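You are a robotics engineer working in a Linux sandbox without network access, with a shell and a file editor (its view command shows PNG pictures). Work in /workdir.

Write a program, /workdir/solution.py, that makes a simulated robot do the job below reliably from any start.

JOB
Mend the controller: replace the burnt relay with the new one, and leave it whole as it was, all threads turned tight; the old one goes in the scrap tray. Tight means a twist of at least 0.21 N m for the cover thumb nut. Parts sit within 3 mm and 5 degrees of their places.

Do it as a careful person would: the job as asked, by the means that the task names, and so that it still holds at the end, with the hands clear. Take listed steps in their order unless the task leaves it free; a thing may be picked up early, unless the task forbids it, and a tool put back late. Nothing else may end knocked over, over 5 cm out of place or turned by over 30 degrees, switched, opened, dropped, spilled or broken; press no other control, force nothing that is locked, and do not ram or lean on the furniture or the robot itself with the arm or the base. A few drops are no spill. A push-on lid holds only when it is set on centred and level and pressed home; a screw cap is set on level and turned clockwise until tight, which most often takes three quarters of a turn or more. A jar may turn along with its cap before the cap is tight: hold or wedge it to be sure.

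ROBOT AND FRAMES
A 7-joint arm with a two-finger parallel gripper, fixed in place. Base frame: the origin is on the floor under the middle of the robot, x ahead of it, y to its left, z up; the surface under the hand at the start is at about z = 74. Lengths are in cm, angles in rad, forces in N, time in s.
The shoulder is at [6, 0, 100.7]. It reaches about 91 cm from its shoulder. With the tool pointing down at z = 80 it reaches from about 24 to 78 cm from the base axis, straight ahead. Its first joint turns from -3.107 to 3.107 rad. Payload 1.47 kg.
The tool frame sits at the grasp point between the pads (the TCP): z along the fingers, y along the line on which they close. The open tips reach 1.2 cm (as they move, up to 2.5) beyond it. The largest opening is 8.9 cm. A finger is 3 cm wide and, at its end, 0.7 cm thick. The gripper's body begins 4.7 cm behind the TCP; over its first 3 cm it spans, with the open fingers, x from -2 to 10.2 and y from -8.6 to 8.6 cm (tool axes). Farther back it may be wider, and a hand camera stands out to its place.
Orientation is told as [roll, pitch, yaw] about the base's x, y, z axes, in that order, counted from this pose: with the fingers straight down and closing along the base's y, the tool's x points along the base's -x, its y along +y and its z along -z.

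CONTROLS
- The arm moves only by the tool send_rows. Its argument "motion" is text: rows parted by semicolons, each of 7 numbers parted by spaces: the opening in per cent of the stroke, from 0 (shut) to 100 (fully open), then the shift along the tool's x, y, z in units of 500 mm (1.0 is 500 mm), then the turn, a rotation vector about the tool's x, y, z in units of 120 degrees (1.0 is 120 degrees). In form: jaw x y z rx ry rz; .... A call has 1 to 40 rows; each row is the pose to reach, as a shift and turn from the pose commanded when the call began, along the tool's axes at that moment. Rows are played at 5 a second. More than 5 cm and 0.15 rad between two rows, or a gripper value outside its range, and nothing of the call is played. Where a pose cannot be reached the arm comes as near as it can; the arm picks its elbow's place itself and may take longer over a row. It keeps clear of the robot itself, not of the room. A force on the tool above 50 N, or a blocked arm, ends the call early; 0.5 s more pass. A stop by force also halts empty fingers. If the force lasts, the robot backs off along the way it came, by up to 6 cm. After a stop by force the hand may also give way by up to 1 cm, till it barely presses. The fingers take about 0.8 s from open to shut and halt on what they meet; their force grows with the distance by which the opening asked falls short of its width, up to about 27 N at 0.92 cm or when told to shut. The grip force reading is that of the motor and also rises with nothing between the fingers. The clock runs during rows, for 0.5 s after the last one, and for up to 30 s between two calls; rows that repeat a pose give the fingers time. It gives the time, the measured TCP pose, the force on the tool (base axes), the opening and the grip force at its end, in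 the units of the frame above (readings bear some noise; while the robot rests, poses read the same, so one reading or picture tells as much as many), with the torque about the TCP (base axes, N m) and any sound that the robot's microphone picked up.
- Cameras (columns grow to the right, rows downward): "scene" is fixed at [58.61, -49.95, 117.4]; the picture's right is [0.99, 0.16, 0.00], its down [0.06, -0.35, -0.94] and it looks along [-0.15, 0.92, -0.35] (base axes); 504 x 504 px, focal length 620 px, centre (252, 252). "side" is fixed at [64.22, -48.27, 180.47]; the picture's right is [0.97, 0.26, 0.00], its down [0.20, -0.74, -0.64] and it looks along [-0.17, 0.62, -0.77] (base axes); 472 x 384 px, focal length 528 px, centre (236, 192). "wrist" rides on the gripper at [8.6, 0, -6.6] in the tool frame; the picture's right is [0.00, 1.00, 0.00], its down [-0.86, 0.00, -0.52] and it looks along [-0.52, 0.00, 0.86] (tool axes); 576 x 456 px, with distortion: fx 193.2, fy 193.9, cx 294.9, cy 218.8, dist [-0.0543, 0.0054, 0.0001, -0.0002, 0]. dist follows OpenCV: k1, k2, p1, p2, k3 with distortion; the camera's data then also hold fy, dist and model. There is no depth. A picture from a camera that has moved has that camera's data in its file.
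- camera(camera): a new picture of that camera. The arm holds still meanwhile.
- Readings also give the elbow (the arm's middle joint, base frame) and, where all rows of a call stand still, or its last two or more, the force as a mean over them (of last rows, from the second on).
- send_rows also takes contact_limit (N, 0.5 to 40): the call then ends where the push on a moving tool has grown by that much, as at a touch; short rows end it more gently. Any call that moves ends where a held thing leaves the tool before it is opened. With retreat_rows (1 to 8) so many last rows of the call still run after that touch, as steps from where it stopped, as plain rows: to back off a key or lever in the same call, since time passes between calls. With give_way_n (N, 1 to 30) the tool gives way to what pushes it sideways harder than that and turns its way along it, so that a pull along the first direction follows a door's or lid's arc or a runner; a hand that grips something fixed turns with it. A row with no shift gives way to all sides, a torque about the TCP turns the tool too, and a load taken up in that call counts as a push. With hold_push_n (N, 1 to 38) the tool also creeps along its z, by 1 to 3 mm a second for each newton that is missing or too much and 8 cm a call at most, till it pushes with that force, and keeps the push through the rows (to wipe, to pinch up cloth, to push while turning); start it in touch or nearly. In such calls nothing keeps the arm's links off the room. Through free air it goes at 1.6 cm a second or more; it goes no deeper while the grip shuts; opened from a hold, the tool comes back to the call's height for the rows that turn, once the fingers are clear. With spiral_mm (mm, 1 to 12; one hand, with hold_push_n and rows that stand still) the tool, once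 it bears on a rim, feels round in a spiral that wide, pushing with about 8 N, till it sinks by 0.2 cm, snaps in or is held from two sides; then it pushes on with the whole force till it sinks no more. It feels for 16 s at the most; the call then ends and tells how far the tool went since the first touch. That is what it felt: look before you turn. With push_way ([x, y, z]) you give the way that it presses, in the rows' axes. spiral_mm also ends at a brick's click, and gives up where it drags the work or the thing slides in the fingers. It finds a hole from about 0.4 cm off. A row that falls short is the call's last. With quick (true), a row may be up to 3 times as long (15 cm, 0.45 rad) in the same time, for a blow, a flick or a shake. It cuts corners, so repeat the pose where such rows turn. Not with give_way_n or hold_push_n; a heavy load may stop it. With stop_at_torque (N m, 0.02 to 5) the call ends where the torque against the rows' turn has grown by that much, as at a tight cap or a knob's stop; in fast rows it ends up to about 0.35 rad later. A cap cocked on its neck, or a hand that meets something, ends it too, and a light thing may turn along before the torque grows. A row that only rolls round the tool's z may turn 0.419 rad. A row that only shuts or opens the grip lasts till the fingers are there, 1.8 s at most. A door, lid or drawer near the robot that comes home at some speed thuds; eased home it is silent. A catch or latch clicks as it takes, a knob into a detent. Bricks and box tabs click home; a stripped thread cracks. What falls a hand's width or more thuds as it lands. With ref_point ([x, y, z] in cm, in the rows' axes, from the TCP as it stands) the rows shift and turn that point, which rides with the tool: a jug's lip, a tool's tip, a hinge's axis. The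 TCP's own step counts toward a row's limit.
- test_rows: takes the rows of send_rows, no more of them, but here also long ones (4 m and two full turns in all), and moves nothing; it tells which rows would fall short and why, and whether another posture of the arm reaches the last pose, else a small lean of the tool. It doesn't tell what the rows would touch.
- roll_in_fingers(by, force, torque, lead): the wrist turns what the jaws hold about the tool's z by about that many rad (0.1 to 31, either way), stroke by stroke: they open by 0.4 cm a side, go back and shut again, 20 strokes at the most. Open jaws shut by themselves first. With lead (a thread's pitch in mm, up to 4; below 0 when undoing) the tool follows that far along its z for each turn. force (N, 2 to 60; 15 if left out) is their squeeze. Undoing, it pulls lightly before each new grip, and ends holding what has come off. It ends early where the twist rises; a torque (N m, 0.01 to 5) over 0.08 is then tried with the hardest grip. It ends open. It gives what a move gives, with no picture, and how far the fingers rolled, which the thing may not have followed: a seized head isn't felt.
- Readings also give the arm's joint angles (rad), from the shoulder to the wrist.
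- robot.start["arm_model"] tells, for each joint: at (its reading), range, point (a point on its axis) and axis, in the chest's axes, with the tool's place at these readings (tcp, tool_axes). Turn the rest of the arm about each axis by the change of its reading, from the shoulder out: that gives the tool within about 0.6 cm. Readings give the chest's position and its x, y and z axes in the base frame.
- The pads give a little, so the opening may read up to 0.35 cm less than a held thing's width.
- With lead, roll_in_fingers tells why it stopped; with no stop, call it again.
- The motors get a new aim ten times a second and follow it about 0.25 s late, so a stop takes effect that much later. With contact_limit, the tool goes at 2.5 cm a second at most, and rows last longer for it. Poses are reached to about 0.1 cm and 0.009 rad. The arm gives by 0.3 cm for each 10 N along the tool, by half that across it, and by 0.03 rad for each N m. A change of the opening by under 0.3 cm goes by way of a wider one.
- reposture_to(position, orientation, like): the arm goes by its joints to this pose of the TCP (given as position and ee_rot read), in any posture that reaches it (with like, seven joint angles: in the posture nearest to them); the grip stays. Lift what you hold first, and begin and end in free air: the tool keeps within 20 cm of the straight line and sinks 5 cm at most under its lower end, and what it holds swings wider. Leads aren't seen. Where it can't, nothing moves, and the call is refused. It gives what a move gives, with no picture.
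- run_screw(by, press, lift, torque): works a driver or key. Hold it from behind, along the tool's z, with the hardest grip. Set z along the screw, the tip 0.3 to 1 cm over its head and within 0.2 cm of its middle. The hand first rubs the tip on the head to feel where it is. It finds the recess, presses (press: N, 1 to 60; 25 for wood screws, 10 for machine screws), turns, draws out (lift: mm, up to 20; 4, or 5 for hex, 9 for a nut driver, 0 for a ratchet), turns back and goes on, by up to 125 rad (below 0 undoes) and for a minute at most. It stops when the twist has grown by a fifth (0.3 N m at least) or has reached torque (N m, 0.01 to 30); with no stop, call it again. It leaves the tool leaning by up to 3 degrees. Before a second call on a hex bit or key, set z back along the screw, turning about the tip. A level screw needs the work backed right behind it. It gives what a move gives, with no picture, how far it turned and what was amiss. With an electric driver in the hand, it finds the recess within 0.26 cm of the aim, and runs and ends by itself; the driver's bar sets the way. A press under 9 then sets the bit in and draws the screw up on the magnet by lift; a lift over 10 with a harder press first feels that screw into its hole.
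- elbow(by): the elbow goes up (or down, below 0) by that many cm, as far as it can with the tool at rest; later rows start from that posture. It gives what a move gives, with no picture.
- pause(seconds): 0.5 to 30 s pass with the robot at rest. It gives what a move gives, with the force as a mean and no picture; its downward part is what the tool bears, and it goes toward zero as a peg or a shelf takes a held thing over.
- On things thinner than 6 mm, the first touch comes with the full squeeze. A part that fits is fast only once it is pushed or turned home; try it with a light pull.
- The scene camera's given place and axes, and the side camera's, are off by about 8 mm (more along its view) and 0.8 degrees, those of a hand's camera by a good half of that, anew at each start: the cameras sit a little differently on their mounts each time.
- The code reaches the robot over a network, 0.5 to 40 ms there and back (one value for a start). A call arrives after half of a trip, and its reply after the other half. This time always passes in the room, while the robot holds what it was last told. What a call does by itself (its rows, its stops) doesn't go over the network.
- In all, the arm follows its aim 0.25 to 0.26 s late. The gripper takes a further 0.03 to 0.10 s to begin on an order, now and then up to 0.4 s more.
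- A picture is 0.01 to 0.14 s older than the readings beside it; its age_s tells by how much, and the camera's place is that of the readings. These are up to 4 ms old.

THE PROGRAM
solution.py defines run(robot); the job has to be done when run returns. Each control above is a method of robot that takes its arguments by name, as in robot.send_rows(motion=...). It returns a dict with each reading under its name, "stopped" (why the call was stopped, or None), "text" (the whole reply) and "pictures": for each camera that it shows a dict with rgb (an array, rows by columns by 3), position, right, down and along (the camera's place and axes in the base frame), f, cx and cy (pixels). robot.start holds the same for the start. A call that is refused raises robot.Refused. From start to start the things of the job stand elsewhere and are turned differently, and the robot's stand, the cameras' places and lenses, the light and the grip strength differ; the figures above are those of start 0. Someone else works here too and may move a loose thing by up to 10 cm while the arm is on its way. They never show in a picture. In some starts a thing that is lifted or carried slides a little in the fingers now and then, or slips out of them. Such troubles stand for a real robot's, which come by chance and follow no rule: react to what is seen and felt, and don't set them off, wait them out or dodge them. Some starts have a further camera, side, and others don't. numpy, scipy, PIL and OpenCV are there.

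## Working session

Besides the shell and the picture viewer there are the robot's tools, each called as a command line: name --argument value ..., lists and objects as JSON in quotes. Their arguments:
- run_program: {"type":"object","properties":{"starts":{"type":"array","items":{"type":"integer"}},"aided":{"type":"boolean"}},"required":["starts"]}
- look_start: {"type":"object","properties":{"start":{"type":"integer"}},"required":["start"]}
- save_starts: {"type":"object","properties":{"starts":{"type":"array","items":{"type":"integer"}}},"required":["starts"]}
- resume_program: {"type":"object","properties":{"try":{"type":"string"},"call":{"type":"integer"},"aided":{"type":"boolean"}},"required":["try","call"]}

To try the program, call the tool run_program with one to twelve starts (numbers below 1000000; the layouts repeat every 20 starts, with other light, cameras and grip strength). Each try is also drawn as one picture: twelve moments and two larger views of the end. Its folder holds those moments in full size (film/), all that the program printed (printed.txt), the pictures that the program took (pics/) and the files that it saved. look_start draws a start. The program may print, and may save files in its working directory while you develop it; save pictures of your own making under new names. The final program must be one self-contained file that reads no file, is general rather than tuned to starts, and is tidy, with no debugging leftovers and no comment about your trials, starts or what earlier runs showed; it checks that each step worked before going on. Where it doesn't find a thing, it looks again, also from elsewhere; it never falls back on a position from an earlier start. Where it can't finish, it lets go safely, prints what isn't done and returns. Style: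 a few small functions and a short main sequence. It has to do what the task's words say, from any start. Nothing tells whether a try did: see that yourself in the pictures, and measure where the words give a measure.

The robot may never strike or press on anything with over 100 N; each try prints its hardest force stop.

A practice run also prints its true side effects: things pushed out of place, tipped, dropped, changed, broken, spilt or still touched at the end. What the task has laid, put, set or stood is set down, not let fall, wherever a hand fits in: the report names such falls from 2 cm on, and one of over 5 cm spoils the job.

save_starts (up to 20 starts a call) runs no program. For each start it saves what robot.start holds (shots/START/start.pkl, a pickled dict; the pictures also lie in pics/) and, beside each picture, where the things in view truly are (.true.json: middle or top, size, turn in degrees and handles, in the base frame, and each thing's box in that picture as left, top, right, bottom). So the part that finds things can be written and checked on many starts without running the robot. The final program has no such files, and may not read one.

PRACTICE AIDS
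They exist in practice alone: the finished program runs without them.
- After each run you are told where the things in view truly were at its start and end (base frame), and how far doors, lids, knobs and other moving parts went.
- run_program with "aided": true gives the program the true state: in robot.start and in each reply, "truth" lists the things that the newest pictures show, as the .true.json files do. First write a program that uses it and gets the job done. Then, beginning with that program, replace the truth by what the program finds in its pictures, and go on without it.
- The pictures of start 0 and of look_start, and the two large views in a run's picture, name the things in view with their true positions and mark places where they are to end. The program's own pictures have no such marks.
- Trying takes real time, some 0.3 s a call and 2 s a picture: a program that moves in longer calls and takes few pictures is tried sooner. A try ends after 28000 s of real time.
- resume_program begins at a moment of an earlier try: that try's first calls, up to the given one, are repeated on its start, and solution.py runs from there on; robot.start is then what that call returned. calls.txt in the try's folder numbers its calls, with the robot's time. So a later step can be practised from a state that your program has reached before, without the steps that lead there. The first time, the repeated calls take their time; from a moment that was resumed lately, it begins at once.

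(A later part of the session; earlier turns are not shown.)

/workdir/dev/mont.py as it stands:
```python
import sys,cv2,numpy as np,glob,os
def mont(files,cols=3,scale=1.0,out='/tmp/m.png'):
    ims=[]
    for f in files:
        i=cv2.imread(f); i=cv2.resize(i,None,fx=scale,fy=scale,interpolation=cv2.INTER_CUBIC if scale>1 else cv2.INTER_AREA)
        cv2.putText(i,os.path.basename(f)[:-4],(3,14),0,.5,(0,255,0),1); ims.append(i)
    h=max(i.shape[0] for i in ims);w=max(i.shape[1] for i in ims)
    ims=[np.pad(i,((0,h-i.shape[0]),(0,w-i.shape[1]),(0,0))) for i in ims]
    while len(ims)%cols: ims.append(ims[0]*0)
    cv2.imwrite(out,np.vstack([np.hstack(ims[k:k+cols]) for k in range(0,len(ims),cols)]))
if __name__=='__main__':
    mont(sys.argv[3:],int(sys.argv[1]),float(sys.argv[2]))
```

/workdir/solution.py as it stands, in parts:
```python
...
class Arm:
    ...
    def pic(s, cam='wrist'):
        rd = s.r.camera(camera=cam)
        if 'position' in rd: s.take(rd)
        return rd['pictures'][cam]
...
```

```bash
cd /workdir/runs/006_start0; cut -c1-240 printed.txt | head -70; ls pics | grep png
```

```text
[] t=415.6 p=[11.766 -0.099 93.91 ] r=[0.005, -0.004, -2.353] F=[-0.5, -0.4, 0.7] M=[0.01, 0.0, -0.01] w=8.87 g=0.0 q=[0.335, 0.323, 0.284, 1.721, -0.106, 1.114, -0.136] stop=
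[] t=418.5 p=[ 0.099  0.156 90.05 ] r=[0.0, -0.007, -0.787] F=[-0.3, -0.4, 0.8] M=[0.01, -0.03, -0.01] w=8.87 g=0.1 q=[0.307, 0.368, 0.55, 1.822, -0.232, 1.014, -1.403] stop=
[] t=419.9 p=[ 0.071  0.156 84.05 ] r=[0.001, -0.009, -0.787] F=[0.3, 0.1, -0.2] M=[0.01, 0.02, 0.04] w=3.35 g=0.0 q=[0.33, 0.456, 0.517, 1.885, -0.297, 0.874, -1.358] stop=
[] t=421.7 p=[ 0.057  0.085 82.75 ] r=[0.0, -0.007, -0.787] F=[0.3, 0.7, 0.8] M=[0.0, 0.01, -0.03] w=3.35 g=0.2 q=[0.337, 0.476, 0.506, 1.895, -0.312, 0.846, -1.347] stop=stopped in row 6: the force on the tool changed by as much as was ask
[] t=422.4 p=[-0.     0.014 82.84 ] r=[0.002, -0.009, -0.789] F=[-0.3, -0.6, 0.0] M=[-0.01, 0.01, 0.04] w=3.35 g=0.1 q=[0.337, 0.473, 0.508, 1.899, -0.311, 0.846, -1.347] stop=
[] t=423.5 p=[-0.    -0.014 82.95 ] r=[0.002, -0.009, -0.787] F=[0.1, -0.2, 0.2] M=[-0.02, 0.01, 0.02] w=2.21 g=27.5 q=[0.335, 0.471, 0.51, 1.899, -0.311, 0.848, -1.347] stop=
     >> ['mean force: [0.02, 0.26, -0.13]']
[] t=425.3 p=[ 0.148 -0.049 85.96 ] r=[-0.002, -0.008, -0.789] F=[0.0, -0.1, -2.0] M=[-0.18, -0.2, 0.0] w=2.21 g=27.2 q=[0.318, 0.421, 0.531, 1.876, -0.274, 0.918, -1.374] stop=
[] t=427.0 p=[ 0.12   0.092 88.97 ] r=[0.0, -0.002, -0.789] F=[0.3, -0.2, -2.1] M=[-0.12, -0.1, 0.01] w=2.21 g=27.2 q=[0.302, 0.379, 0.55, 1.84, -0.236, 0.986, -1.401] stop=
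     >> ['mean force: [0.21, -0.52, -2.05]']
   T keeper bar [ 0.092  0.092 86.8  ] {'size': [23.8, 2.2, 0.8], 'yaw': -45.0, 'tilt': 1, 'foot_top_z': [86.3, 87.3]}
[] t=430.1 p=[-29.734 -14.135  89.04 ] r=[0.0, 0.0, -0.787] F=[0.1, 0.2, -1.7] M=[-0.19, -0.13, 0.07] w=2.21 g=27.0 q=[0.703, 0.274, 0.77, 2.019, -0.236, 0.939, -0.759] stop=
[] t=431.4 p=[-29.875 -14.064  78.18 ] r=[0.0, -0.002, -0.787] F=[-0.6, -0.5, -2.1] M=[-0.15, -0.16, -0.01] w=2.21 g=26.9 q=[0.813, 0.496, 0.637, 2.079, -0.454, 0.707, -0.609] stop=
[] t=433.6 p=[-29.925 -14.1    76.59 ] r=[0.0, -0.001, -0.789] F=[-0.1, 0.2, -2.6] M=[-0.16, -0.14, -0.02] w=2.21 g=27.4 q=[0.833, 0.531, 0.611, 2.079, -0.485, 0.675, -0.586] stop=stopped in row 8: the force on the tool changed by as much a
[] t=434.5 p=[-29.925 -14.1    76.59 ] r=[0.0, -0.001, -0.789] F=[0.5, -0.3, -0.1] M=[0.01, 0.02, 0.02] w=3.54 g=0.1 q=[0.833, 0.531, 0.611, 2.079, -0.485, 0.675, -0.586] stop=
     >> ['mean force: [0.22, 0.06, -0.54]']
[] t=436.0 p=[-29.946 -13.994  90.07 ] r=[0.0, -0.001, -0.789] F=[-0.4, -0.9, -0.8] M=[0.03, 0.01, 0.0] w=3.54 g=0.1 q=[0.7, 0.265, 0.78, 1.995, -0.229, 0.969, -0.761] stop=
   T keeper bar [-29.96  -14.121  74.4  ] {'size': [23.8, 2.2, 0.8], 'yaw': -45.0, 'tilt': 0, 'foot_top_z': [74.0, 74.8]}
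[] t=439.0 p=[-0.177  0.389 90.06 ] r=[0.0, -0.002, -0.786] F=[0.1, 0.4, 0.5] M=[-0.05, 0.03, 0.01] w=5.04 g=0.2 q=[0.302, 0.377, 0.562, 1.812, -0.234, 1.018, -1.401] stop=
[] t=440.3 p=[-0.177  0.177 80.29 ] r=[0.0, -0.004, -0.786] F=[0.4, -0.6, -0.2] M=[-0.04, 0.0, 0.02] w=5.04 g=0.1 q=[0.346, 0.529, 0.497, 1.901, -0.347, 0.799, -1.325] stop=
[] t=441.5 p=[-0.191  0.035 80.33 ] r=[-0.007, -0.003, -0.785] F=[-2.4, -3.1, 2.0] M=[-0.04, 0.03, 0.0] w=3.4 g=27.2 q=[0.346, 0.527, 0.499, 1.899, -0.346, 0.808, -1.326] stop=
     >> ['mean force: [-1.63, -2.03, 1.22]']
[] t=442.6 p=[-0.177  0.035 80.34 ] r=[-0.007, -0.002, -0.785] F=[-2.8, -1.1, -4.0] M=[-0.07, 0.08, -0.01] w=3.4 g=26.9 q=[0.342, 0.527, 0.499, 1.901, -0.342, 0.806, -1.33] stop=
     >> ['mean force: [-2.31, -1.67, -3.36]']
[] t=443.7 p=[-0.177  0.035 80.34 ] r=[-0.007, -0.002, -0.785] F=[-1.4, -2.8, -7.7] M=[-0.06, 0.09, -0.02] w=3.4 g=26.7 q=[0.342, 0.527, 0.501, 1.901, -0.342, 0.808, -1.33] stop=
     >> ['mean force: [-2.22, -2.63, -7.6]']
[] t=444.9 p=[-0.113  0.438 81.51 ] r=[0.011, -0.002, -0.785] F=[0.5, -0.2, 2.3] M=[0.0, -0.07, 0.02] w=3.4 g=27.0 q=[0.337, 0.506, 0.508, 1.897, -0.335, 0.812, -1.335] stop=
     >> ['mean force: [-1.77, -1.93, -2.94]', 'heard: pop']
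[] t=446.0 p=[-0.141  0.212 81.57 ] r=[0.002, -0.002, -0.785] F=[0.0, 0.6, -0.2] M=[-0.01, 0.0, -0.04] w=3.4 g=26.6 q=[0.333, 0.504, 0.51, 1.897, -0.33, 0.82, -1.339] stop=
     >> ['mean force: [0.06, -0.13, -0.91]']
[] t=447.1 p=[-0.141  0.198 82.   ] r=[0.002, -0.002, -0.785] F=[0.0, -0.2, -0.8] M=[0.02, -0.01, -0.02] w=3.4 g=27.3 q=[0.332, 0.494, 0.515, 1.897, -0.325, 0.829, -1.342] stop=
     >> ['mean force: [-0.12, -0.08, -0.72]']
[] t=448.8 p=[-0.141  0.156 90.08 ] r=[0.002, -0.002, -0.785] F=[0.4, 0.3, 0.2] M=[-0.01, 0.01, 0.0] w=3.4 g=27.2 q=[0.293, 0.368, 0.569, 1.824, -0.232, 1.012, -1.401] stop=
     >> ['mean force: [-0.23, -0.03, -0.07]']
   T relay [-6.201  0.021 77.8  ] {'size': [2.8, 3.4, 5.0], 'yaw': -45.0, 'tilt': 0, 'foot_top_z': [75.3, 80.3]}
   T relay [39.124 -4.858 76.5  ] {'size': [2.8, 3.4, 5.0], 'yaw': 57.0, 'tilt': 0, 'foot_top_z': [74.0, 79.0]}
   T relay [ 6.173 -0.049 77.8  ] {'size': [2.8, 3.4, 5.0], 'yaw': -45.0, 'tilt': 0, 'foot_top_z': [75.3, 80.3]}
   T burnt relay [ 0.021  0.163 87.6  ] {'size': [2.8, 3.4, 5.0], 'yaw': -45.0, 'tilt': 0, 'foot_top_z': [85.0, 90.1]}
[] t=451.2 p=[24.819  6.265 90.02 ] r=[0.002, 0.0, -0.783] F=[-0.6, 0.1, 0.0] M=[-0.04, -0.01, -0.01] w=3.4 g=27.0 q=[0.136, 0.752, 0.424, 1.211, -0.3, 1.237, -1.803] stop=
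[] t=452.5 p=[25.003  6.265 80.96 ] r=[0.002, -0.002, -0.785] F=[1.0, -0.3, -1.4] M=[-0.02, 0.0, -0.01] w=3.4 g=26.8 q=[0.136, 0.846, 0.394, 1.314, -0.34, 1.044, -1.777] stop=
[] t=454.5 p=[24.911  6.314 79.42 ] r=[0.002, -0.002, -0.785] F=[-0.7, 0.1, 1.1] M=[-0.03, 0.02, 0.01] w=3.4 g=26.6 q=[0.14, 0.871, 0.387, 1.319, -0.347, 1.016, -1.772] stop=stopped in row 7: the force on the tool changed by as much as was 
[] t=455.4 p=[24.918  6.307 79.42 ] r=[0.002, -0.002, -0.785] F=[-0.4, -0.2, 0.1] M=[0.0, 0.0, 0.0] w=4.99 g=0.0 q=[0.14, 0.871, 0.387, 1.319, -0.347, 1.016, -1.772] stop=
     >> ['mean force: [0.02, 0.28, 0.23]']
[] t=456.7 p=[24.876  5.968 90.18 ] r=[0.002, 0.0, -0.784] F=[-0.3, 1.0, -0.6] M=[0.0, 0.0, 0.01] w=4.99 g=0.1 q=[0.129, 0.738, 0.426, 1.23, -0.298, 1.232, -1.803] stop=
   T burnt relay [25.124  6.314 76.9  ] {'size': [2.8, 3.4, 5.0], 'yaw': -45.0, 'tilt': 0, 'foot_top_z': [74.4, 79.4]}
[] t=458.8 p=[ 6.739 -0.021 85.11 ] r=[0.003, -0.002, -0.785] F=[-0.7, 0.3, -0.7] M=[0.01, -0.02, -0.01] w=8.89 g=0.0 q=[0.209, 0.442, 0.517, 1.871, -0.276, 0.897, -1.501] stop=
[] t=461.8 p=[ 0.007 -6.046 87.15 ] r=[-0.003, 0.0, -2.358] F=[0.9, 0.0, 0.2] M=[0.02, -0.01, -0.01] w=8.89 g=0.0 q=[0.428, 0.182, 0.377, 2.126, -0.084, 0.85, 0.072] stop=
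[] t=465.1 p=[38.912 -4.83  88.2  ] r=[0.002, 0.002, -2.145] F=[0.2, 0.5, -0.4] M=[-0.03, 0.0, 0.01] w=8.89 g=0.1 q=[0.003, 0.621, 0.166, 1.428, -0.106, 1.1, -0.808] stop=
   T relay [-6.201  0.021 77.8  ] {'size': [2.8, 3.4, 5.0], 'yaw': -45.0, 'tilt': 0, 'foot_top_z': [75.3, 80.3]}
   T relay [39.124 -4.858 76.5  ] {'size': [2.8, 3.4, 5.0], 'yaw': 57.0, 'tilt': 0, 'foot_top_z': [74.0, 79.0]}
   T relay [ 6.173 -0.049 77.8  ] {'size': [2.8, 3.4, 5.0], 'yaw': -45.0, 'tilt': 0, 'foot_top_z': [75.3, 80.3]}
   T burnt relay [25.124  6.314 76.9  ] {'size': [2.8, 3.4, 5.0], 'yaw': -45.0, 'tilt': 0, 'foot_top_z': [74.4, 79.4]}
090_wrist.png
097_wrist.png
100_wrist.png
107_wrist.png
109_wrist.png
111_wrist.png
113_wrist.png
120_wrist.png
121_scene.png
123_scene.png
128_wrist.png
130_wrist.png
132_wrist.png
134_wrist.png
```

View /workdir/runs/006_start0/film.png

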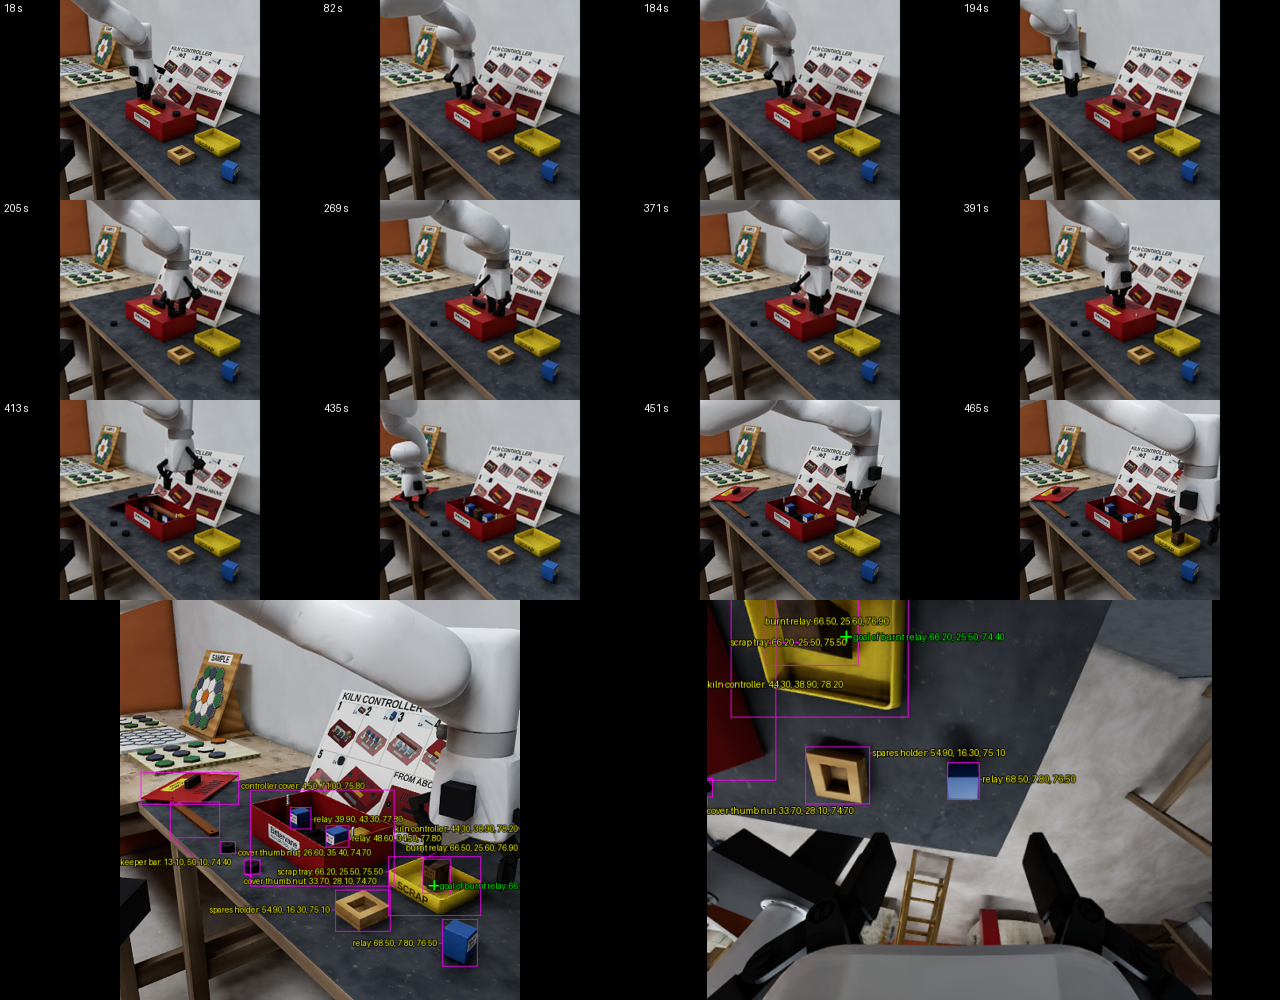

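```bash
cd /workdir/dev; paste <(sed -n 18,76p ../runs/005_start0/calls.txt) <(sed -n 18,76p ../runs/006_start0/calls.txt); python3 mont.py 3 1.1 ../runs/006_start0/pics/{100,107,109,111,120,128,130,132,134}_wrist.png
```

```text
18 17.9 s camera	18 17.9 s camera
19 82.0 s roll_in_fingers	19 82.0 s roll_in_fingers
20 153.7 s roll_in_fingers	20 153.7 s roll_in_fingers
21 153.7 s camera	21 153.7 s camera
22 183.6 s roll_in_fingers	22 183.6 s roll_in_fingers
23 184.5 s send_rows	23 184.5 s send_rows
24 187.6 s send_rows	24 187.6 s send_rows
25 190.8 s send_rows	25 190.8 s send_rows
26 191.6 s elbow	26 191.6 s elbow
27 191.6 s camera	27 191.6 s camera
28 193.9 s send_rows	28 193.9 s send_rows
29 195.3 s send_rows	29 195.9 s send_rows
30 197.4 s send_rows	30 198.0 s send_rows
31 199.1 s send_rows	31 199.1 s send_rows
32 200.6 s send_rows	32 200.6 s send_rows
33 200.6 s camera	33 200.7 s camera
34 203.6 s send_rows	34 203.7 s send_rows
35 204.5 s send_rows	35 204.8 s send_rows
36 269.3 s roll_in_fingers	36 269.4 s roll_in_fingers
37 342.1 s roll_in_fingers	37 341.2 s roll_in_fingers
38 372.1 s roll_in_fingers	38 371.1 s roll_in_fingers
39 373.1 s send_rows	39 372.0 s send_rows
40 376.0 s send_rows	40 375.1 s send_rows
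41 378.9 s send_rows	41 378.0 s send_rows
42 378.9 s camera	42 378.0 s camera
43 380.8 s send_rows	43 379.9 s send_rows
44 382.1 s send_rows	44 381.3 s send_rows
45 384.5 s send_rows	45 383.5 s send_rows
46 385.4 s send_rows	46 384.4 s send_rows
47 387.2 s send_rows	47 386.1 s send_rows
48 387.2 s camera	48 386.1 s camera
49 390.2 s send_rows	49 389.1 s send_rows
50 390.2 s camera	50 389.1 s camera
51 391.3 s send_rows	51 390.2 s send_rows
52 391.4 s camera	52 390.2 s camera
53 392.5 s send_rows	53 391.4 s send_rows
54 394.0 s pause	54 392.9 s pause
55 394.0 s camera	55 392.9 s camera
56 395.1 s send_rows	56 394.0 s send_rows
57 396.0 s send_rows	57 394.9 s send_rows
58 397.6 s pause	58 396.4 s pause
59 397.6 s camera	59 396.4 s camera
60 397.6 s camera	60 396.5 s camera
61 400.3 s send_rows	61 398.5 s send_rows
62 401.6 s send_rows	62 399.8 s send_rows
63 404.0 s send_rows	63 400.8 s send_rows
64 404.0 s camera	64 400.8 s camera
65 405.1 s send_rows	65 402.0 s send_rows
66 407.1 s send_rows	66 403.9 s send_rows
67 407.1 s camera	67 403.9 s camera
68 409.8 s send_rows	68 406.6 s send_rows
69 409.8 s camera	69 406.6 s camera
70 412.8 s send_rows	70 409.6 s send_rows
71 412.8 s camera	71 409.6 s camera
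72 412.8 s camera	72 409.6 s camera
73 412.8 s camera	73 409.7 s camera
74 415.8 s send_rows	74 412.6 s send_rows
75 415.8 s camera	75 412.6 s camera
	76 415.6 s send_rows
```

View /tmp/m.png

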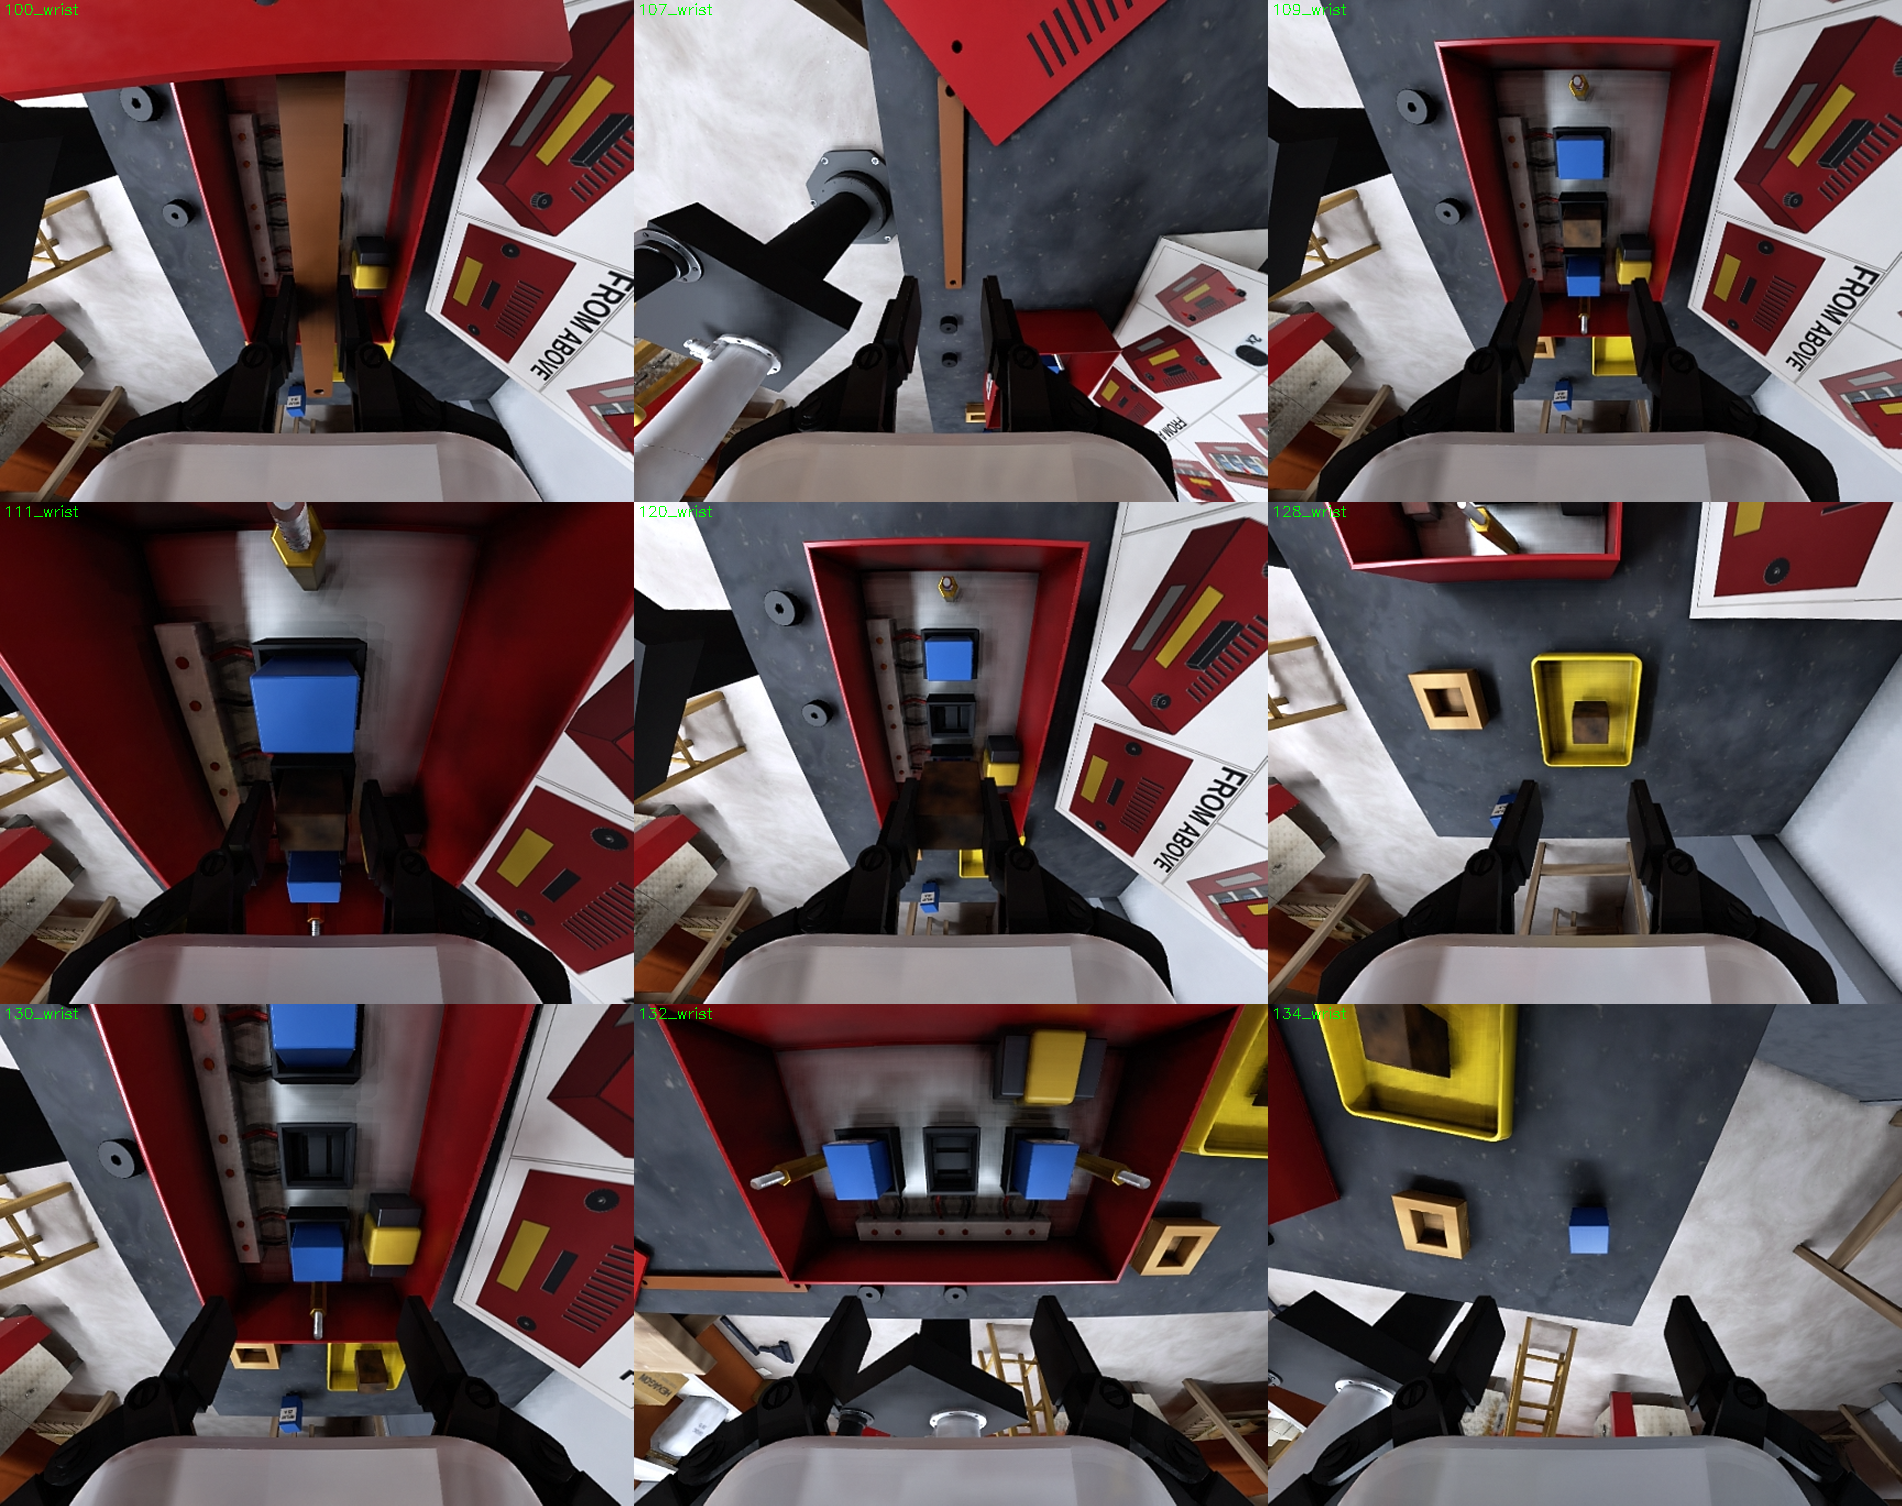

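```bash
cd /workdir/dev; cat > lib1.py <<'E'
import numpy as np, cv2, pickle, time
from scipy.spatial.transform import Rotation as Rot
np.set_printoptions(precision=3, suppress=True, linewidth=150)
DOWN = np.diag([-1., 1., -1.])
def Rz(a): return Rot.from_euler('z', a).as_matrix()
def wrap(a): return (a + np.pi) % (2 * np.pi) - np.pi
FR = dict(c=np.zeros(3), yaw=0.)
P = lambda u, v, z: FR['c'] + Rz(FR['yaw']) @ np.array([u, v, 0.]) + [0, 0, z]
Y = lambda d, pitch=0: Rz(FR['yaw'] + np.radians(d)) @ DOWN @ Rot.from_euler('y', np.radians(pitch)).as_matrix()
def loc(p): return Rz(FR['yaw']).T @ (np.array(p) - FR['c'])
def frame(rd):
    t = [t for t in rd['truth'] if t['name'] in ('kiln controller', 'controller cover')][-1]
    FR['c'] = np.array(t['centre']) * [1, 1, 0]; FR['yaw'] = np.radians(t['yaw'])
def tr(a, *names):
    for t in a.last['truth']:
        if not names or any(n in t['name'] for n in names): print('   T', t['name'], loc(t.get('centre', t.get('top'))), t['yaw'], t.get('tilt'), t.get('foot_top_z'))
SKIP = ('t','position','ee_rot','ft_force','moment','gripper_width','finger_force','joint angles','elbow','chest position','chest axes',"joints allow a turn about the tool's z of")
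class Arm:
    def __init__(s, robot):
        s.r = robot; s.take(robot.start); s.jaw = s.last['gripper_width']; s.log = []
    def take(s, rd):
        s.last = rd
        s.p = np.array(rd['position'], float)
        s.R = Rot.from_euler('xyz', rd['ee_rot']).as_matrix() @ DOWN
        s.q7 = rd['joint angles'][6]; s.yaw = np.arctan2(-s.R[0, 1], s.R[1, 1])
        return rd
    def show(s, tag=''):
        d = s.last
        print(f"[{tag}] t={d['t']} p={loc(d['position'])} r={d['ee_rot']} F={d['ft_force']} M={d['moment']} w={d['gripper_width']} g={d['finger_force']} q={np.round(d['joint angles'],2)[[0,2,6]]}", [l[:150] for l in d['text'].split('\n') if l.split(':')[0] not in SKIP])
    def rows(s, rows, tag='', **kw):
        txt = '; '.join(' '.join(f'{x:.6f}' for x in [np.clip(j / 8.9 * 100, 0, 100), *(np.array(d) / 50), *(np.array(w) / np.radians(120))]) for j, d, w in rows)
        s.jaw = rows[-1][0]
        s.take(s.r.send_rows(motion=txt, **kw)); s.show(tag)
        if 'out of reach' in s.last['text']: raise RuntimeError(s.last['text'])
        return s.last['stopped']
    def go(s, p=None, R=None, jaw=None, step=4., hold=0, tag='', **kw):
        jaw = s.jaw if jaw is None else jaw
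        d = np.zeros(3) if p is None else s.R.T @ (np.array(p) - s.p)
        w = np.zeros(3) if R is None else Rot.from_matrix(s.R.T @ R).as_rotvec()
        n = max(1, int(np.ceil(max(np.linalg.norm(d) / step, np.linalg.norm(w) / .145))))
        st = s.rows([(jaw, d * f, w * f) for f in [(i + 1) / n for i in range(n)] + [1] * hold], tag, **kw)
        if st and not kw: raise RuntimeError(st)
        return st
    def settle(s, p, R):
        for i in range(4):
            e = np.linalg.norm(s.p - p), Rot.from_matrix(s.R.T @ R).magnitude()
            if e[0] < .035 and e[1] < .004: break
            s.go(p, R, tag='settle')
    def roll(s, dyaw, tag='roll', jaw=None, rate=.41, **kw):
        n = int(np.ceil(abs(dyaw) / rate))
        return s.rows([(s.jaw if jaw is None else jaw, [0, 0, 0], [0, 0, -dyaw * (i + 1) / n]) for i in range(n)], tag, **kw)
    def spin(s, d, p=None):
        dl = min((wrap(FR['yaw'] + np.radians(d) - s.yaw) + 2 * np.pi * k for k in (-1, 0, 1)), key=lambda x: abs(s.q7 - x))
        if abs(dl) > .6: s.roll(dl)
        s.go(p, Y(d))
    def call(s, name, **kw):
        s.take(getattr(s.r, name)(**kw)); s.show(name)
        return s.last
    def pic(s, cam='wrist'):
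        rd = s.take(s.r.camera(camera=cam))
        return rd['pictures'][cam]
E
cat > e5.py <<'E'
def stroke(a, ang, dz, jaw=0, **kw):
    n = int(np.ceil(abs(ang) / .41))
    return a.rows([(jaw, [0, 0, -dz * (i + 1) / n], [0, 0, -ang * (i + 1) / n]) for i in range(n)], 'stroke', **kw)
def run(robot):
    a = Arm(robot); frame(robot.start); t0 = time.time()
    a.go(a.p * [1, 1, 0] + [0, 0, 104])
    a.spin(0, P(3, -5, 100)); a.pic()
    a.spin(-90, P(0, -7, 95)); a.pic()
    a.spin(-180, P(-3, 0, 92)); a.pic()
    a.go(P(-10.8, 0, 88), jaw=4.); a.roll(a.q7 - 2.5)
    R = Rz(a.yaw) @ DOWN
    a.go(P(-10.8, 0, 84.35), R); a.settle(P(-10.8, 0, 84.35), R)
    a.go(jaw=0, hold=1)
    for k in range(3): a.roll(.03, 'crack')
    tot = 0; z0 = a.p[2]
    for k in range(10):
        try: stroke(a, 5., 5 / 62.83)
        except robot.Refused as e:
            print('REFUSED', e); a.roll(5.); a.go(a.p + [0, 0, .08])
        tot += 5
        if tot > 32:
            z = a.p.copy()
            if not a.go(a.p + [0, 0, 1.0], step=.2, contact_limit=4, tag='pull'): break
            a.go(z)
        a.rows([(3.7, [0, 0, 0], [0, 0, 0])] + [(3.7, [0, 0, 0], [0, 0, 5. * (i + 1) / 13]) for i in range(13)] + [(3.7, [0, 0, 0], [0, 0, 5.]), (0, [0, 0, 0], [0, 0, 5.])], 'back')
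    a.go(P(-10.8, 0, 88)); a.pic(); tr(a, 'nut', 'kiln')
    R = Rz(a.yaw) @ DOWN
    a.go(P(-10.8, 0.12, 85.5), R); a.settle(P(-10.8, 0.12, 85.5), R)
    a.go(P(-10.8, 0.12, 84), step=.2, contact_limit=3, tag='touch'); a.pic(); tr(a, 'nut')
    a.go(hold=4, hold_push_n=5, spiral_mm=4, tag='spiral'); a.pic(); tr(a, 'nut')
    for k in range(10):
        st = stroke(a, -5., -5 / 62.83 if k else 0, stop_at_torque=.1, **(dict(hold_push_n=4) if k == 0 else {}))
        if k < 2:
            a.pic(); tr(a, 'nut')
            z = a.p.copy(); a.go(a.p + [0, 0, .5], step=.2, contact_limit=4, tag='pull'); a.go(z)
        if st: break
        a.rows([(3.7, [0, 0, 0], [0, 0, 0])] + [(3.7, [0, 0, 0], [0, 0, -5. * (i + 1) / 13]) for i in range(13)] + [(3.7, [0, 0, 0], [0, 0, -5.]), (0, [0, 0, 0], [0, 0, -5.])], 'back')
    a.pic(); tr(a, 'nut', 'kiln')
    a.call('roll_in_fingers', by=3, lead=1., torque=.3)
    a.go(a.p + [0, 0, 6]); a.pic(); tr(a, 'nut', 'kiln')
    print('wall', time.time() - t0)
E
cat lib1.py e5.py > ../solution.py
```

```text
(no output)
```

run_program --starts '[1,6,11,18]' --aided true

```text
start 1: the program crashed; ended at 5 s after 4 calls; force stops 0; side effects: none; picture: runs/007_start1/film.png
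truly, at the start (base frame, cm): controller cover middle [40.7, 35.4, 82.7], turned -45.0 degrees; relay middle [60.5, 4.7, 76.5], turned -7.0 degrees; cover thumb nut middle [33.1, 43.0, 82.4], turned -45.0 degrees; cover thumb nut middle [48.4, 27.7, 82.4], turned -45.0 degrees; scrap tray top [62.6, 21.9, 74.4], turned -45.0 degrees; kiln controller middle [40.7, 35.4, 78.2], turned -45.0 degrees
truly, at the end (base frame, cm): controller cover middle [40.7, 35.4, 82.7], turned -45.0 degrees; relay middle [60.5, 4.7, 76.5], turned -7.0 degrees; cover thumb nut middle [33.1, 43.0, 82.4], turned -45.0 degrees; cover thumb nut middle [48.4, 27.7, 82.4], turned -45.0 degrees; scrap tray top [62.6, 21.9, 74.4], turned -45.0 degrees; kiln controller middle [40.7, 35.4, 78.2], turned -45.0 degrees; spares holder middle [51.3, 12.7, 75.1], turned -45.0 degrees; leaflet middle [62.7, 47.9, 87.3], turned -41.0 degrees; scrap tray middle [62.6, 21.9, 75.5], turned -45.0 degrees
[] t=0.8 p=[-23.731 -17.239 103.8  ] r=[0.0, 0.0, 0.0] F=[0.0, 0.9, -0.5] M=[-0.01, -0.01, -0.01] w=8.9 g=0.2 q=[ 1.42  0.   -1.71] []
[roll] t=1.8 p=[-23.695 -17.133 103.92 ] r=[-0.002, 0.0, -0.791] F=[-0.8, 0.1, -0.3] M=[-0.01, 0.04, 0.01] w=8.9 g=0.1 q=[ 1.32  0.1  -0.95] []
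[] t=4.6 p=[  2.56  -4.78 100.13] r=[0.004, -0.002, -0.782] F=[0.0, -0.1, -1.0] M=[-0.03, -0.02, -0.01] w=8.9 g=0.0 q=[ 1.02 -0.27 -1.6 ] []
Traceback (most recent call last):
  File "solution.py", line 68, in run
    a.spin(0, P(3, -5, 100)); a.pic()
                              ~~~~~^^
  File "solution.py", line 60, in pic
    rd = s.take(s.r.camera(camera=cam))
  File "solution.py", line 23, in take
    s.p = np.array(rd['position'], float)
                   ~~^^^^^^^^^^^^
KeyError: 'position'

start 6: the program crashed; ended at 3 s after 4 calls; force stops 0; side effects: none; picture: runs/007_start6/film.png
truly, at the start (base frame, cm): controller cover middle [44.3, 46.0, 82.7], turned -45.0 degrees; relay middle [64.2, 21.2, 76.5], turned -70.0 degrees; cover thumb nut middle [36.6, 53.6, 82.4], turned -45.0 degrees; cover thumb nut middle [51.9, 38.3, 82.4], turned -45.0 degrees; scrap tray top [66.2, 32.5, 74.4], turned -45.0 degrees; spares holder middle [54.9, 23.3, 75.1], turned -45.0 degrees; kiln controller middle [44.3, 46.0, 78.2], turned -45.0 degrees; scrap tray middle [66.2, 32.5, 75.5], turned -45.0 degrees
truly, at the end (base frame, cm): controller cover middle [44.3, 46.0, 82.7], turned -45.0 degrees; relay middle [64.2, 21.2, 76.5], turned -70.0 degrees; cover thumb nut middle [36.6, 53.6, 82.4], turned -45.0 degrees; cover thumb nut middle [51.9, 38.3, 82.4], turned -45.0 degrees; scrap tray top [66.2, 32.5, 74.4], turned -45.0 degrees; kiln controller middle [44.3, 46.0, 78.2], turned -45.0 degrees; spares holder middle [54.9, 23.3, 75.1], turned -45.0 degrees; scrap tray middle [66.2, 32.5, 75.5], turned -45.0 degrees; leaflet middle [56.3, 68.5, 87.3], turned -57.0 degrees
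[] t=0.8 p=[ 13.336 -14.977 103.97 ] r=[0.0, 0.0, 0.0] F=[-0.7, -0.6, 0.5] M=[-0.01, 0.0, -0.04] w=8.91 g=0.1 q=[ 0.61  0.   -2.53] []
[roll] t=1.8 p=[ 13.343 -14.984 103.96 ] r=[-0.001, 0.0, -0.787] F=[0.4, -0.7, 0.2] M=[0.01, -0.01, 0.0] w=8.91 g=0.1 q=[ 0.57  0.04 -1.74] []
[] t=3.3 p=[  2.899  -5.247 100.02 ] r=[-0.002, -0.002, -0.782] F=[0.0, -0.8, -0.1] M=[-0.01, 0.0, -0.01] w=8.91 g=0.1 q=[ 0.69  0.16 -1.5 ] []
Traceback (most recent call last):
  File "solution.py", line 68, in run
    a.spin(0, P(3, -5, 100)); a.pic()
                              ~~~~~^^
  File "solution.py", line 60, in pic
    rd = s.take(s.r.camera(camera=cam))
  File "solution.py", line 23, in take
    s.p = np.array(rd['position'], float)
                   ~~^^^^^^^^^^^^
KeyError: 'position'

start 11: the program crashed; ended at 4 s after 4 calls; force stops 0; side effects: none; picture: runs/007_start11/film.png
truly, at the start (base frame, cm): controller cover middle [43.8, 1.2, 82.7], turned -90.0 degrees; relay middle [30.1, -30.6, 76.5], turned 180.0 degrees; cover thumb nut middle [43.8, 12.0, 82.4], turned -90.0 degrees; cover thumb nut middle [43.8, -9.6, 82.4], turned -90.0 degrees; scrap tray top [46.7, -21.9, 74.4], turned -110.0 degrees; leaflet middle [68.6, 8.9, 87.3], turned -98.0 degrees; kiln controller middle [43.8, 1.2, 78.2], turned -90.0 degrees
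truly, at the end (base frame, cm): controller cover middle [43.8, 1.2, 82.7], turned -90.0 degrees; relay middle [30.1, -30.6, 76.5], turned 180.0 degrees; cover thumb nut middle [43.8, 12.0, 82.4], turned -90.0 degrees; cover thumb nut middle [43.8, -9.6, 82.4], turned -90.0 degrees; scrap tray top [46.7, -21.9, 74.4], turned -110.0 degrees; kiln controller middle [43.8, 1.2, 78.2], turned -90.0 degrees; spares holder middle [35.3, -22.3, 75.1], turned -90.0 degrees; scrap tray middle [46.7, -21.9, 75.5], turned -110.0 degrees; leaflet middle [68.6, 8.9, 87.3], turned -98.0 degrees
[] t=1.1 p=[-23.16  -0.51 104.02] r=[0.0, 0.0, 0.0] F=[0.8, -0.3, 1.0] M=[0.03, -0.01, 0.04] w=8.9 g=0.1 q=[ 0.58 -0.   -2.56] []
[roll] t=2.4 p=[-23.19  -0.56 103.94] r=[-0.002, 0.0, -1.576] F=[-0.6, 1.1, -0.4] M=[0.01, 0.03, 0.01] w=8.9 g=0.0 q=[ 0.5   0.08 -1.  ] []
[] t=4.3 p=[ 3.11 -5.   99.85] r=[-0.002, 0.003, -1.569] F=[0.4, -0.3, 1.0] M=[-0.03, 0.02, 0.0] w=8.9 g=0.0 q=[ 0.26 -0.27 -1.5 ] []
Traceback (most recent call last):
  File "solution.py", line 68, in run
    a.spin(0, P(3, -5, 100)); a.pic()
                              ~~~~~^^
  File "solution.py", line 60, in pic
    rd = s.take(s.r.camera(camera=cam))
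  File "solution.py", line 23, in take
    s.p = np.array(rd['position'], float)
                   ~~^^^^^^^^^^^^
KeyError: 'position'

start 18: the program crashed; ended at 3 s after 4 calls; force stops 0; side effects: none; picture: runs/007_start18/film.png
truly, at the start (base frame, cm): controller cover middle [47.8, 35.4, 82.7], turned -45.0 degrees; relay middle [53.8, 17.4, 75.7], turned -172.0 degrees; cover thumb nut middle [40.2, 43.0, 82.4], turned -45.0 degrees; cover thumb nut middle [55.4, 27.7, 82.4], turned -45.0 degrees; scrap tray top [66.1, 24.4, 74.4], turned 42.0 degrees; kiln controller middle [47.8, 35.4, 78.2], turned -45.0 degrees; leaflet middle [65.5, 56.4, 87.3], turned -39.0 degrees; scrap tray middle [66.1, 24.4, 75.5], turned 42.0 degrees
truly, at the end (base frame, cm): controller cover middle [47.8, 35.4, 82.7], turned -45.0 degrees; relay middle [53.8, 17.4, 75.7], turned -172.0 degrees; cover thumb nut middle [40.2, 43.0, 82.4], turned -45.0 degrees; cover thumb nut middle [55.4, 27.7, 82.4], turned -45.0 degrees; scrap tray top [66.1, 24.4, 74.4], turned 42.0 degrees; kiln controller middle [47.8, 35.4, 78.2], turned -45.0 degrees; scrap tray middle [66.1, 24.4, 75.5], turned 42.0 degrees; spares holder middle [56.1, 8.9, 75.1], turned -51.0 degrees; leaflet middle [65.5, 56.4, 87.3], turned -39.0 degrees
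[] t=1.2 p=[ -5.466  -5.621 103.86 ] r=[0.0, 0.0, 0.0] F=[-0.2, -0.3, -0.9] M=[0.01, 0.01, 0.02] w=8.88 g=0.0 q=[ 0.77  0.03 -2.34] []
[roll] t=2.1 p=[ -5.473  -5.643 104.   ] r=[0.0, 0.0, -0.792] F=[-0.3, 0.6, -0.5] M=[0.0, 0.0, -0.02] w=8.88 g=0.0 q=[ 0.77  0.04 -1.54] []
[] t=3.2 p=[ 3.048 -4.688 99.99 ] r=[-0.003, 0.0, -0.779] F=[0.9, 0.0, -0.1] M=[-0.01, 0.0, -0.01] w=8.88 g=0.0 q=[ 0.67 -0.04 -1.73] []
Traceback (most recent call last):
  File "solution.py", line 68, in run
    a.spin(0, P(3, -5, 100)); a.pic()
                              ~~~~~^^
  File "solution.py", line 60, in pic
    rd = s.take(s.r.camera(camera=cam))
  File "solution.py", line 23, in take
    s.p = np.array(rd['position'], float)
                   ~~^^^^^^^^^^^^
KeyError: 'position'
```

```bash
cd /workdir/runs/; ls; cat 007_start1/printed.txt | cut -c1-330; tail -qn1 0{07,08,09,10}*/printed.txt
```

```text
002_start0
003_start0
004_start0
005_start0
006_start0
007_start1
007_start11
007_start18
007_start6
[] t=0.8 p=[-23.731 -17.239 103.8  ] r=[0.0, 0.0, 0.0] F=[0.0, 0.9, -0.5] M=[-0.01, -0.01, -0.01] w=8.9 g=0.2 q=[ 1.42  0.   -1.71] []
[roll] t=1.8 p=[-23.695 -17.133 103.92 ] r=[-0.002, 0.0, -0.791] F=[-0.8, 0.1, -0.3] M=[-0.01, 0.04, 0.01] w=8.9 g=0.1 q=[ 1.32  0.1  -0.95] []
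[] t=4.6 p=[  2.56  -4.78 100.13] r=[0.004, -0.002, -0.782] F=[0.0, -0.1, -1.0] M=[-0.03, -0.02, -0.01] w=8.9 g=0.0 q=[ 1.02 -0.27 -1.6 ] []
Traceback (most recent call last):
  File "solution.py", line 68, in run
    a.spin(0, P(3, -5, 100)); a.pic()
                              ~~~~~^^
  File "solution.py", line 60, in pic
    rd = s.take(s.r.camera(camera=cam))
  File "solution.py", line 23, in take
    s.p = np.array(rd['position'], float)
                   ~~^^^^^^^^^^^^
KeyError: 'position'
KeyError: 'position'
KeyError: 'position'
KeyError: 'position'
KeyError: 'position'tail: cannot open '008*/printed.txt' for reading: No such file or directory
tail: cannot open '009*/printed.txt' for reading: No such file or directory
tail: cannot open '010*/printed.txt' for reading: No such file or directory
```

```bash
cd /workdir/dev; python3 - <<'E'
s=open('lib1.py').read()
s=s.replace("rd = s.take(s.r.camera(camera=cam))","rd = s.r.camera(camera=cam)\n        if 'truth' in rd: s.last['truth'] = rd['truth']")
open('lib1.py','w').write(s)
E
cat lib1.py e5.py > ../solution.py
```

```text
(no output)
```

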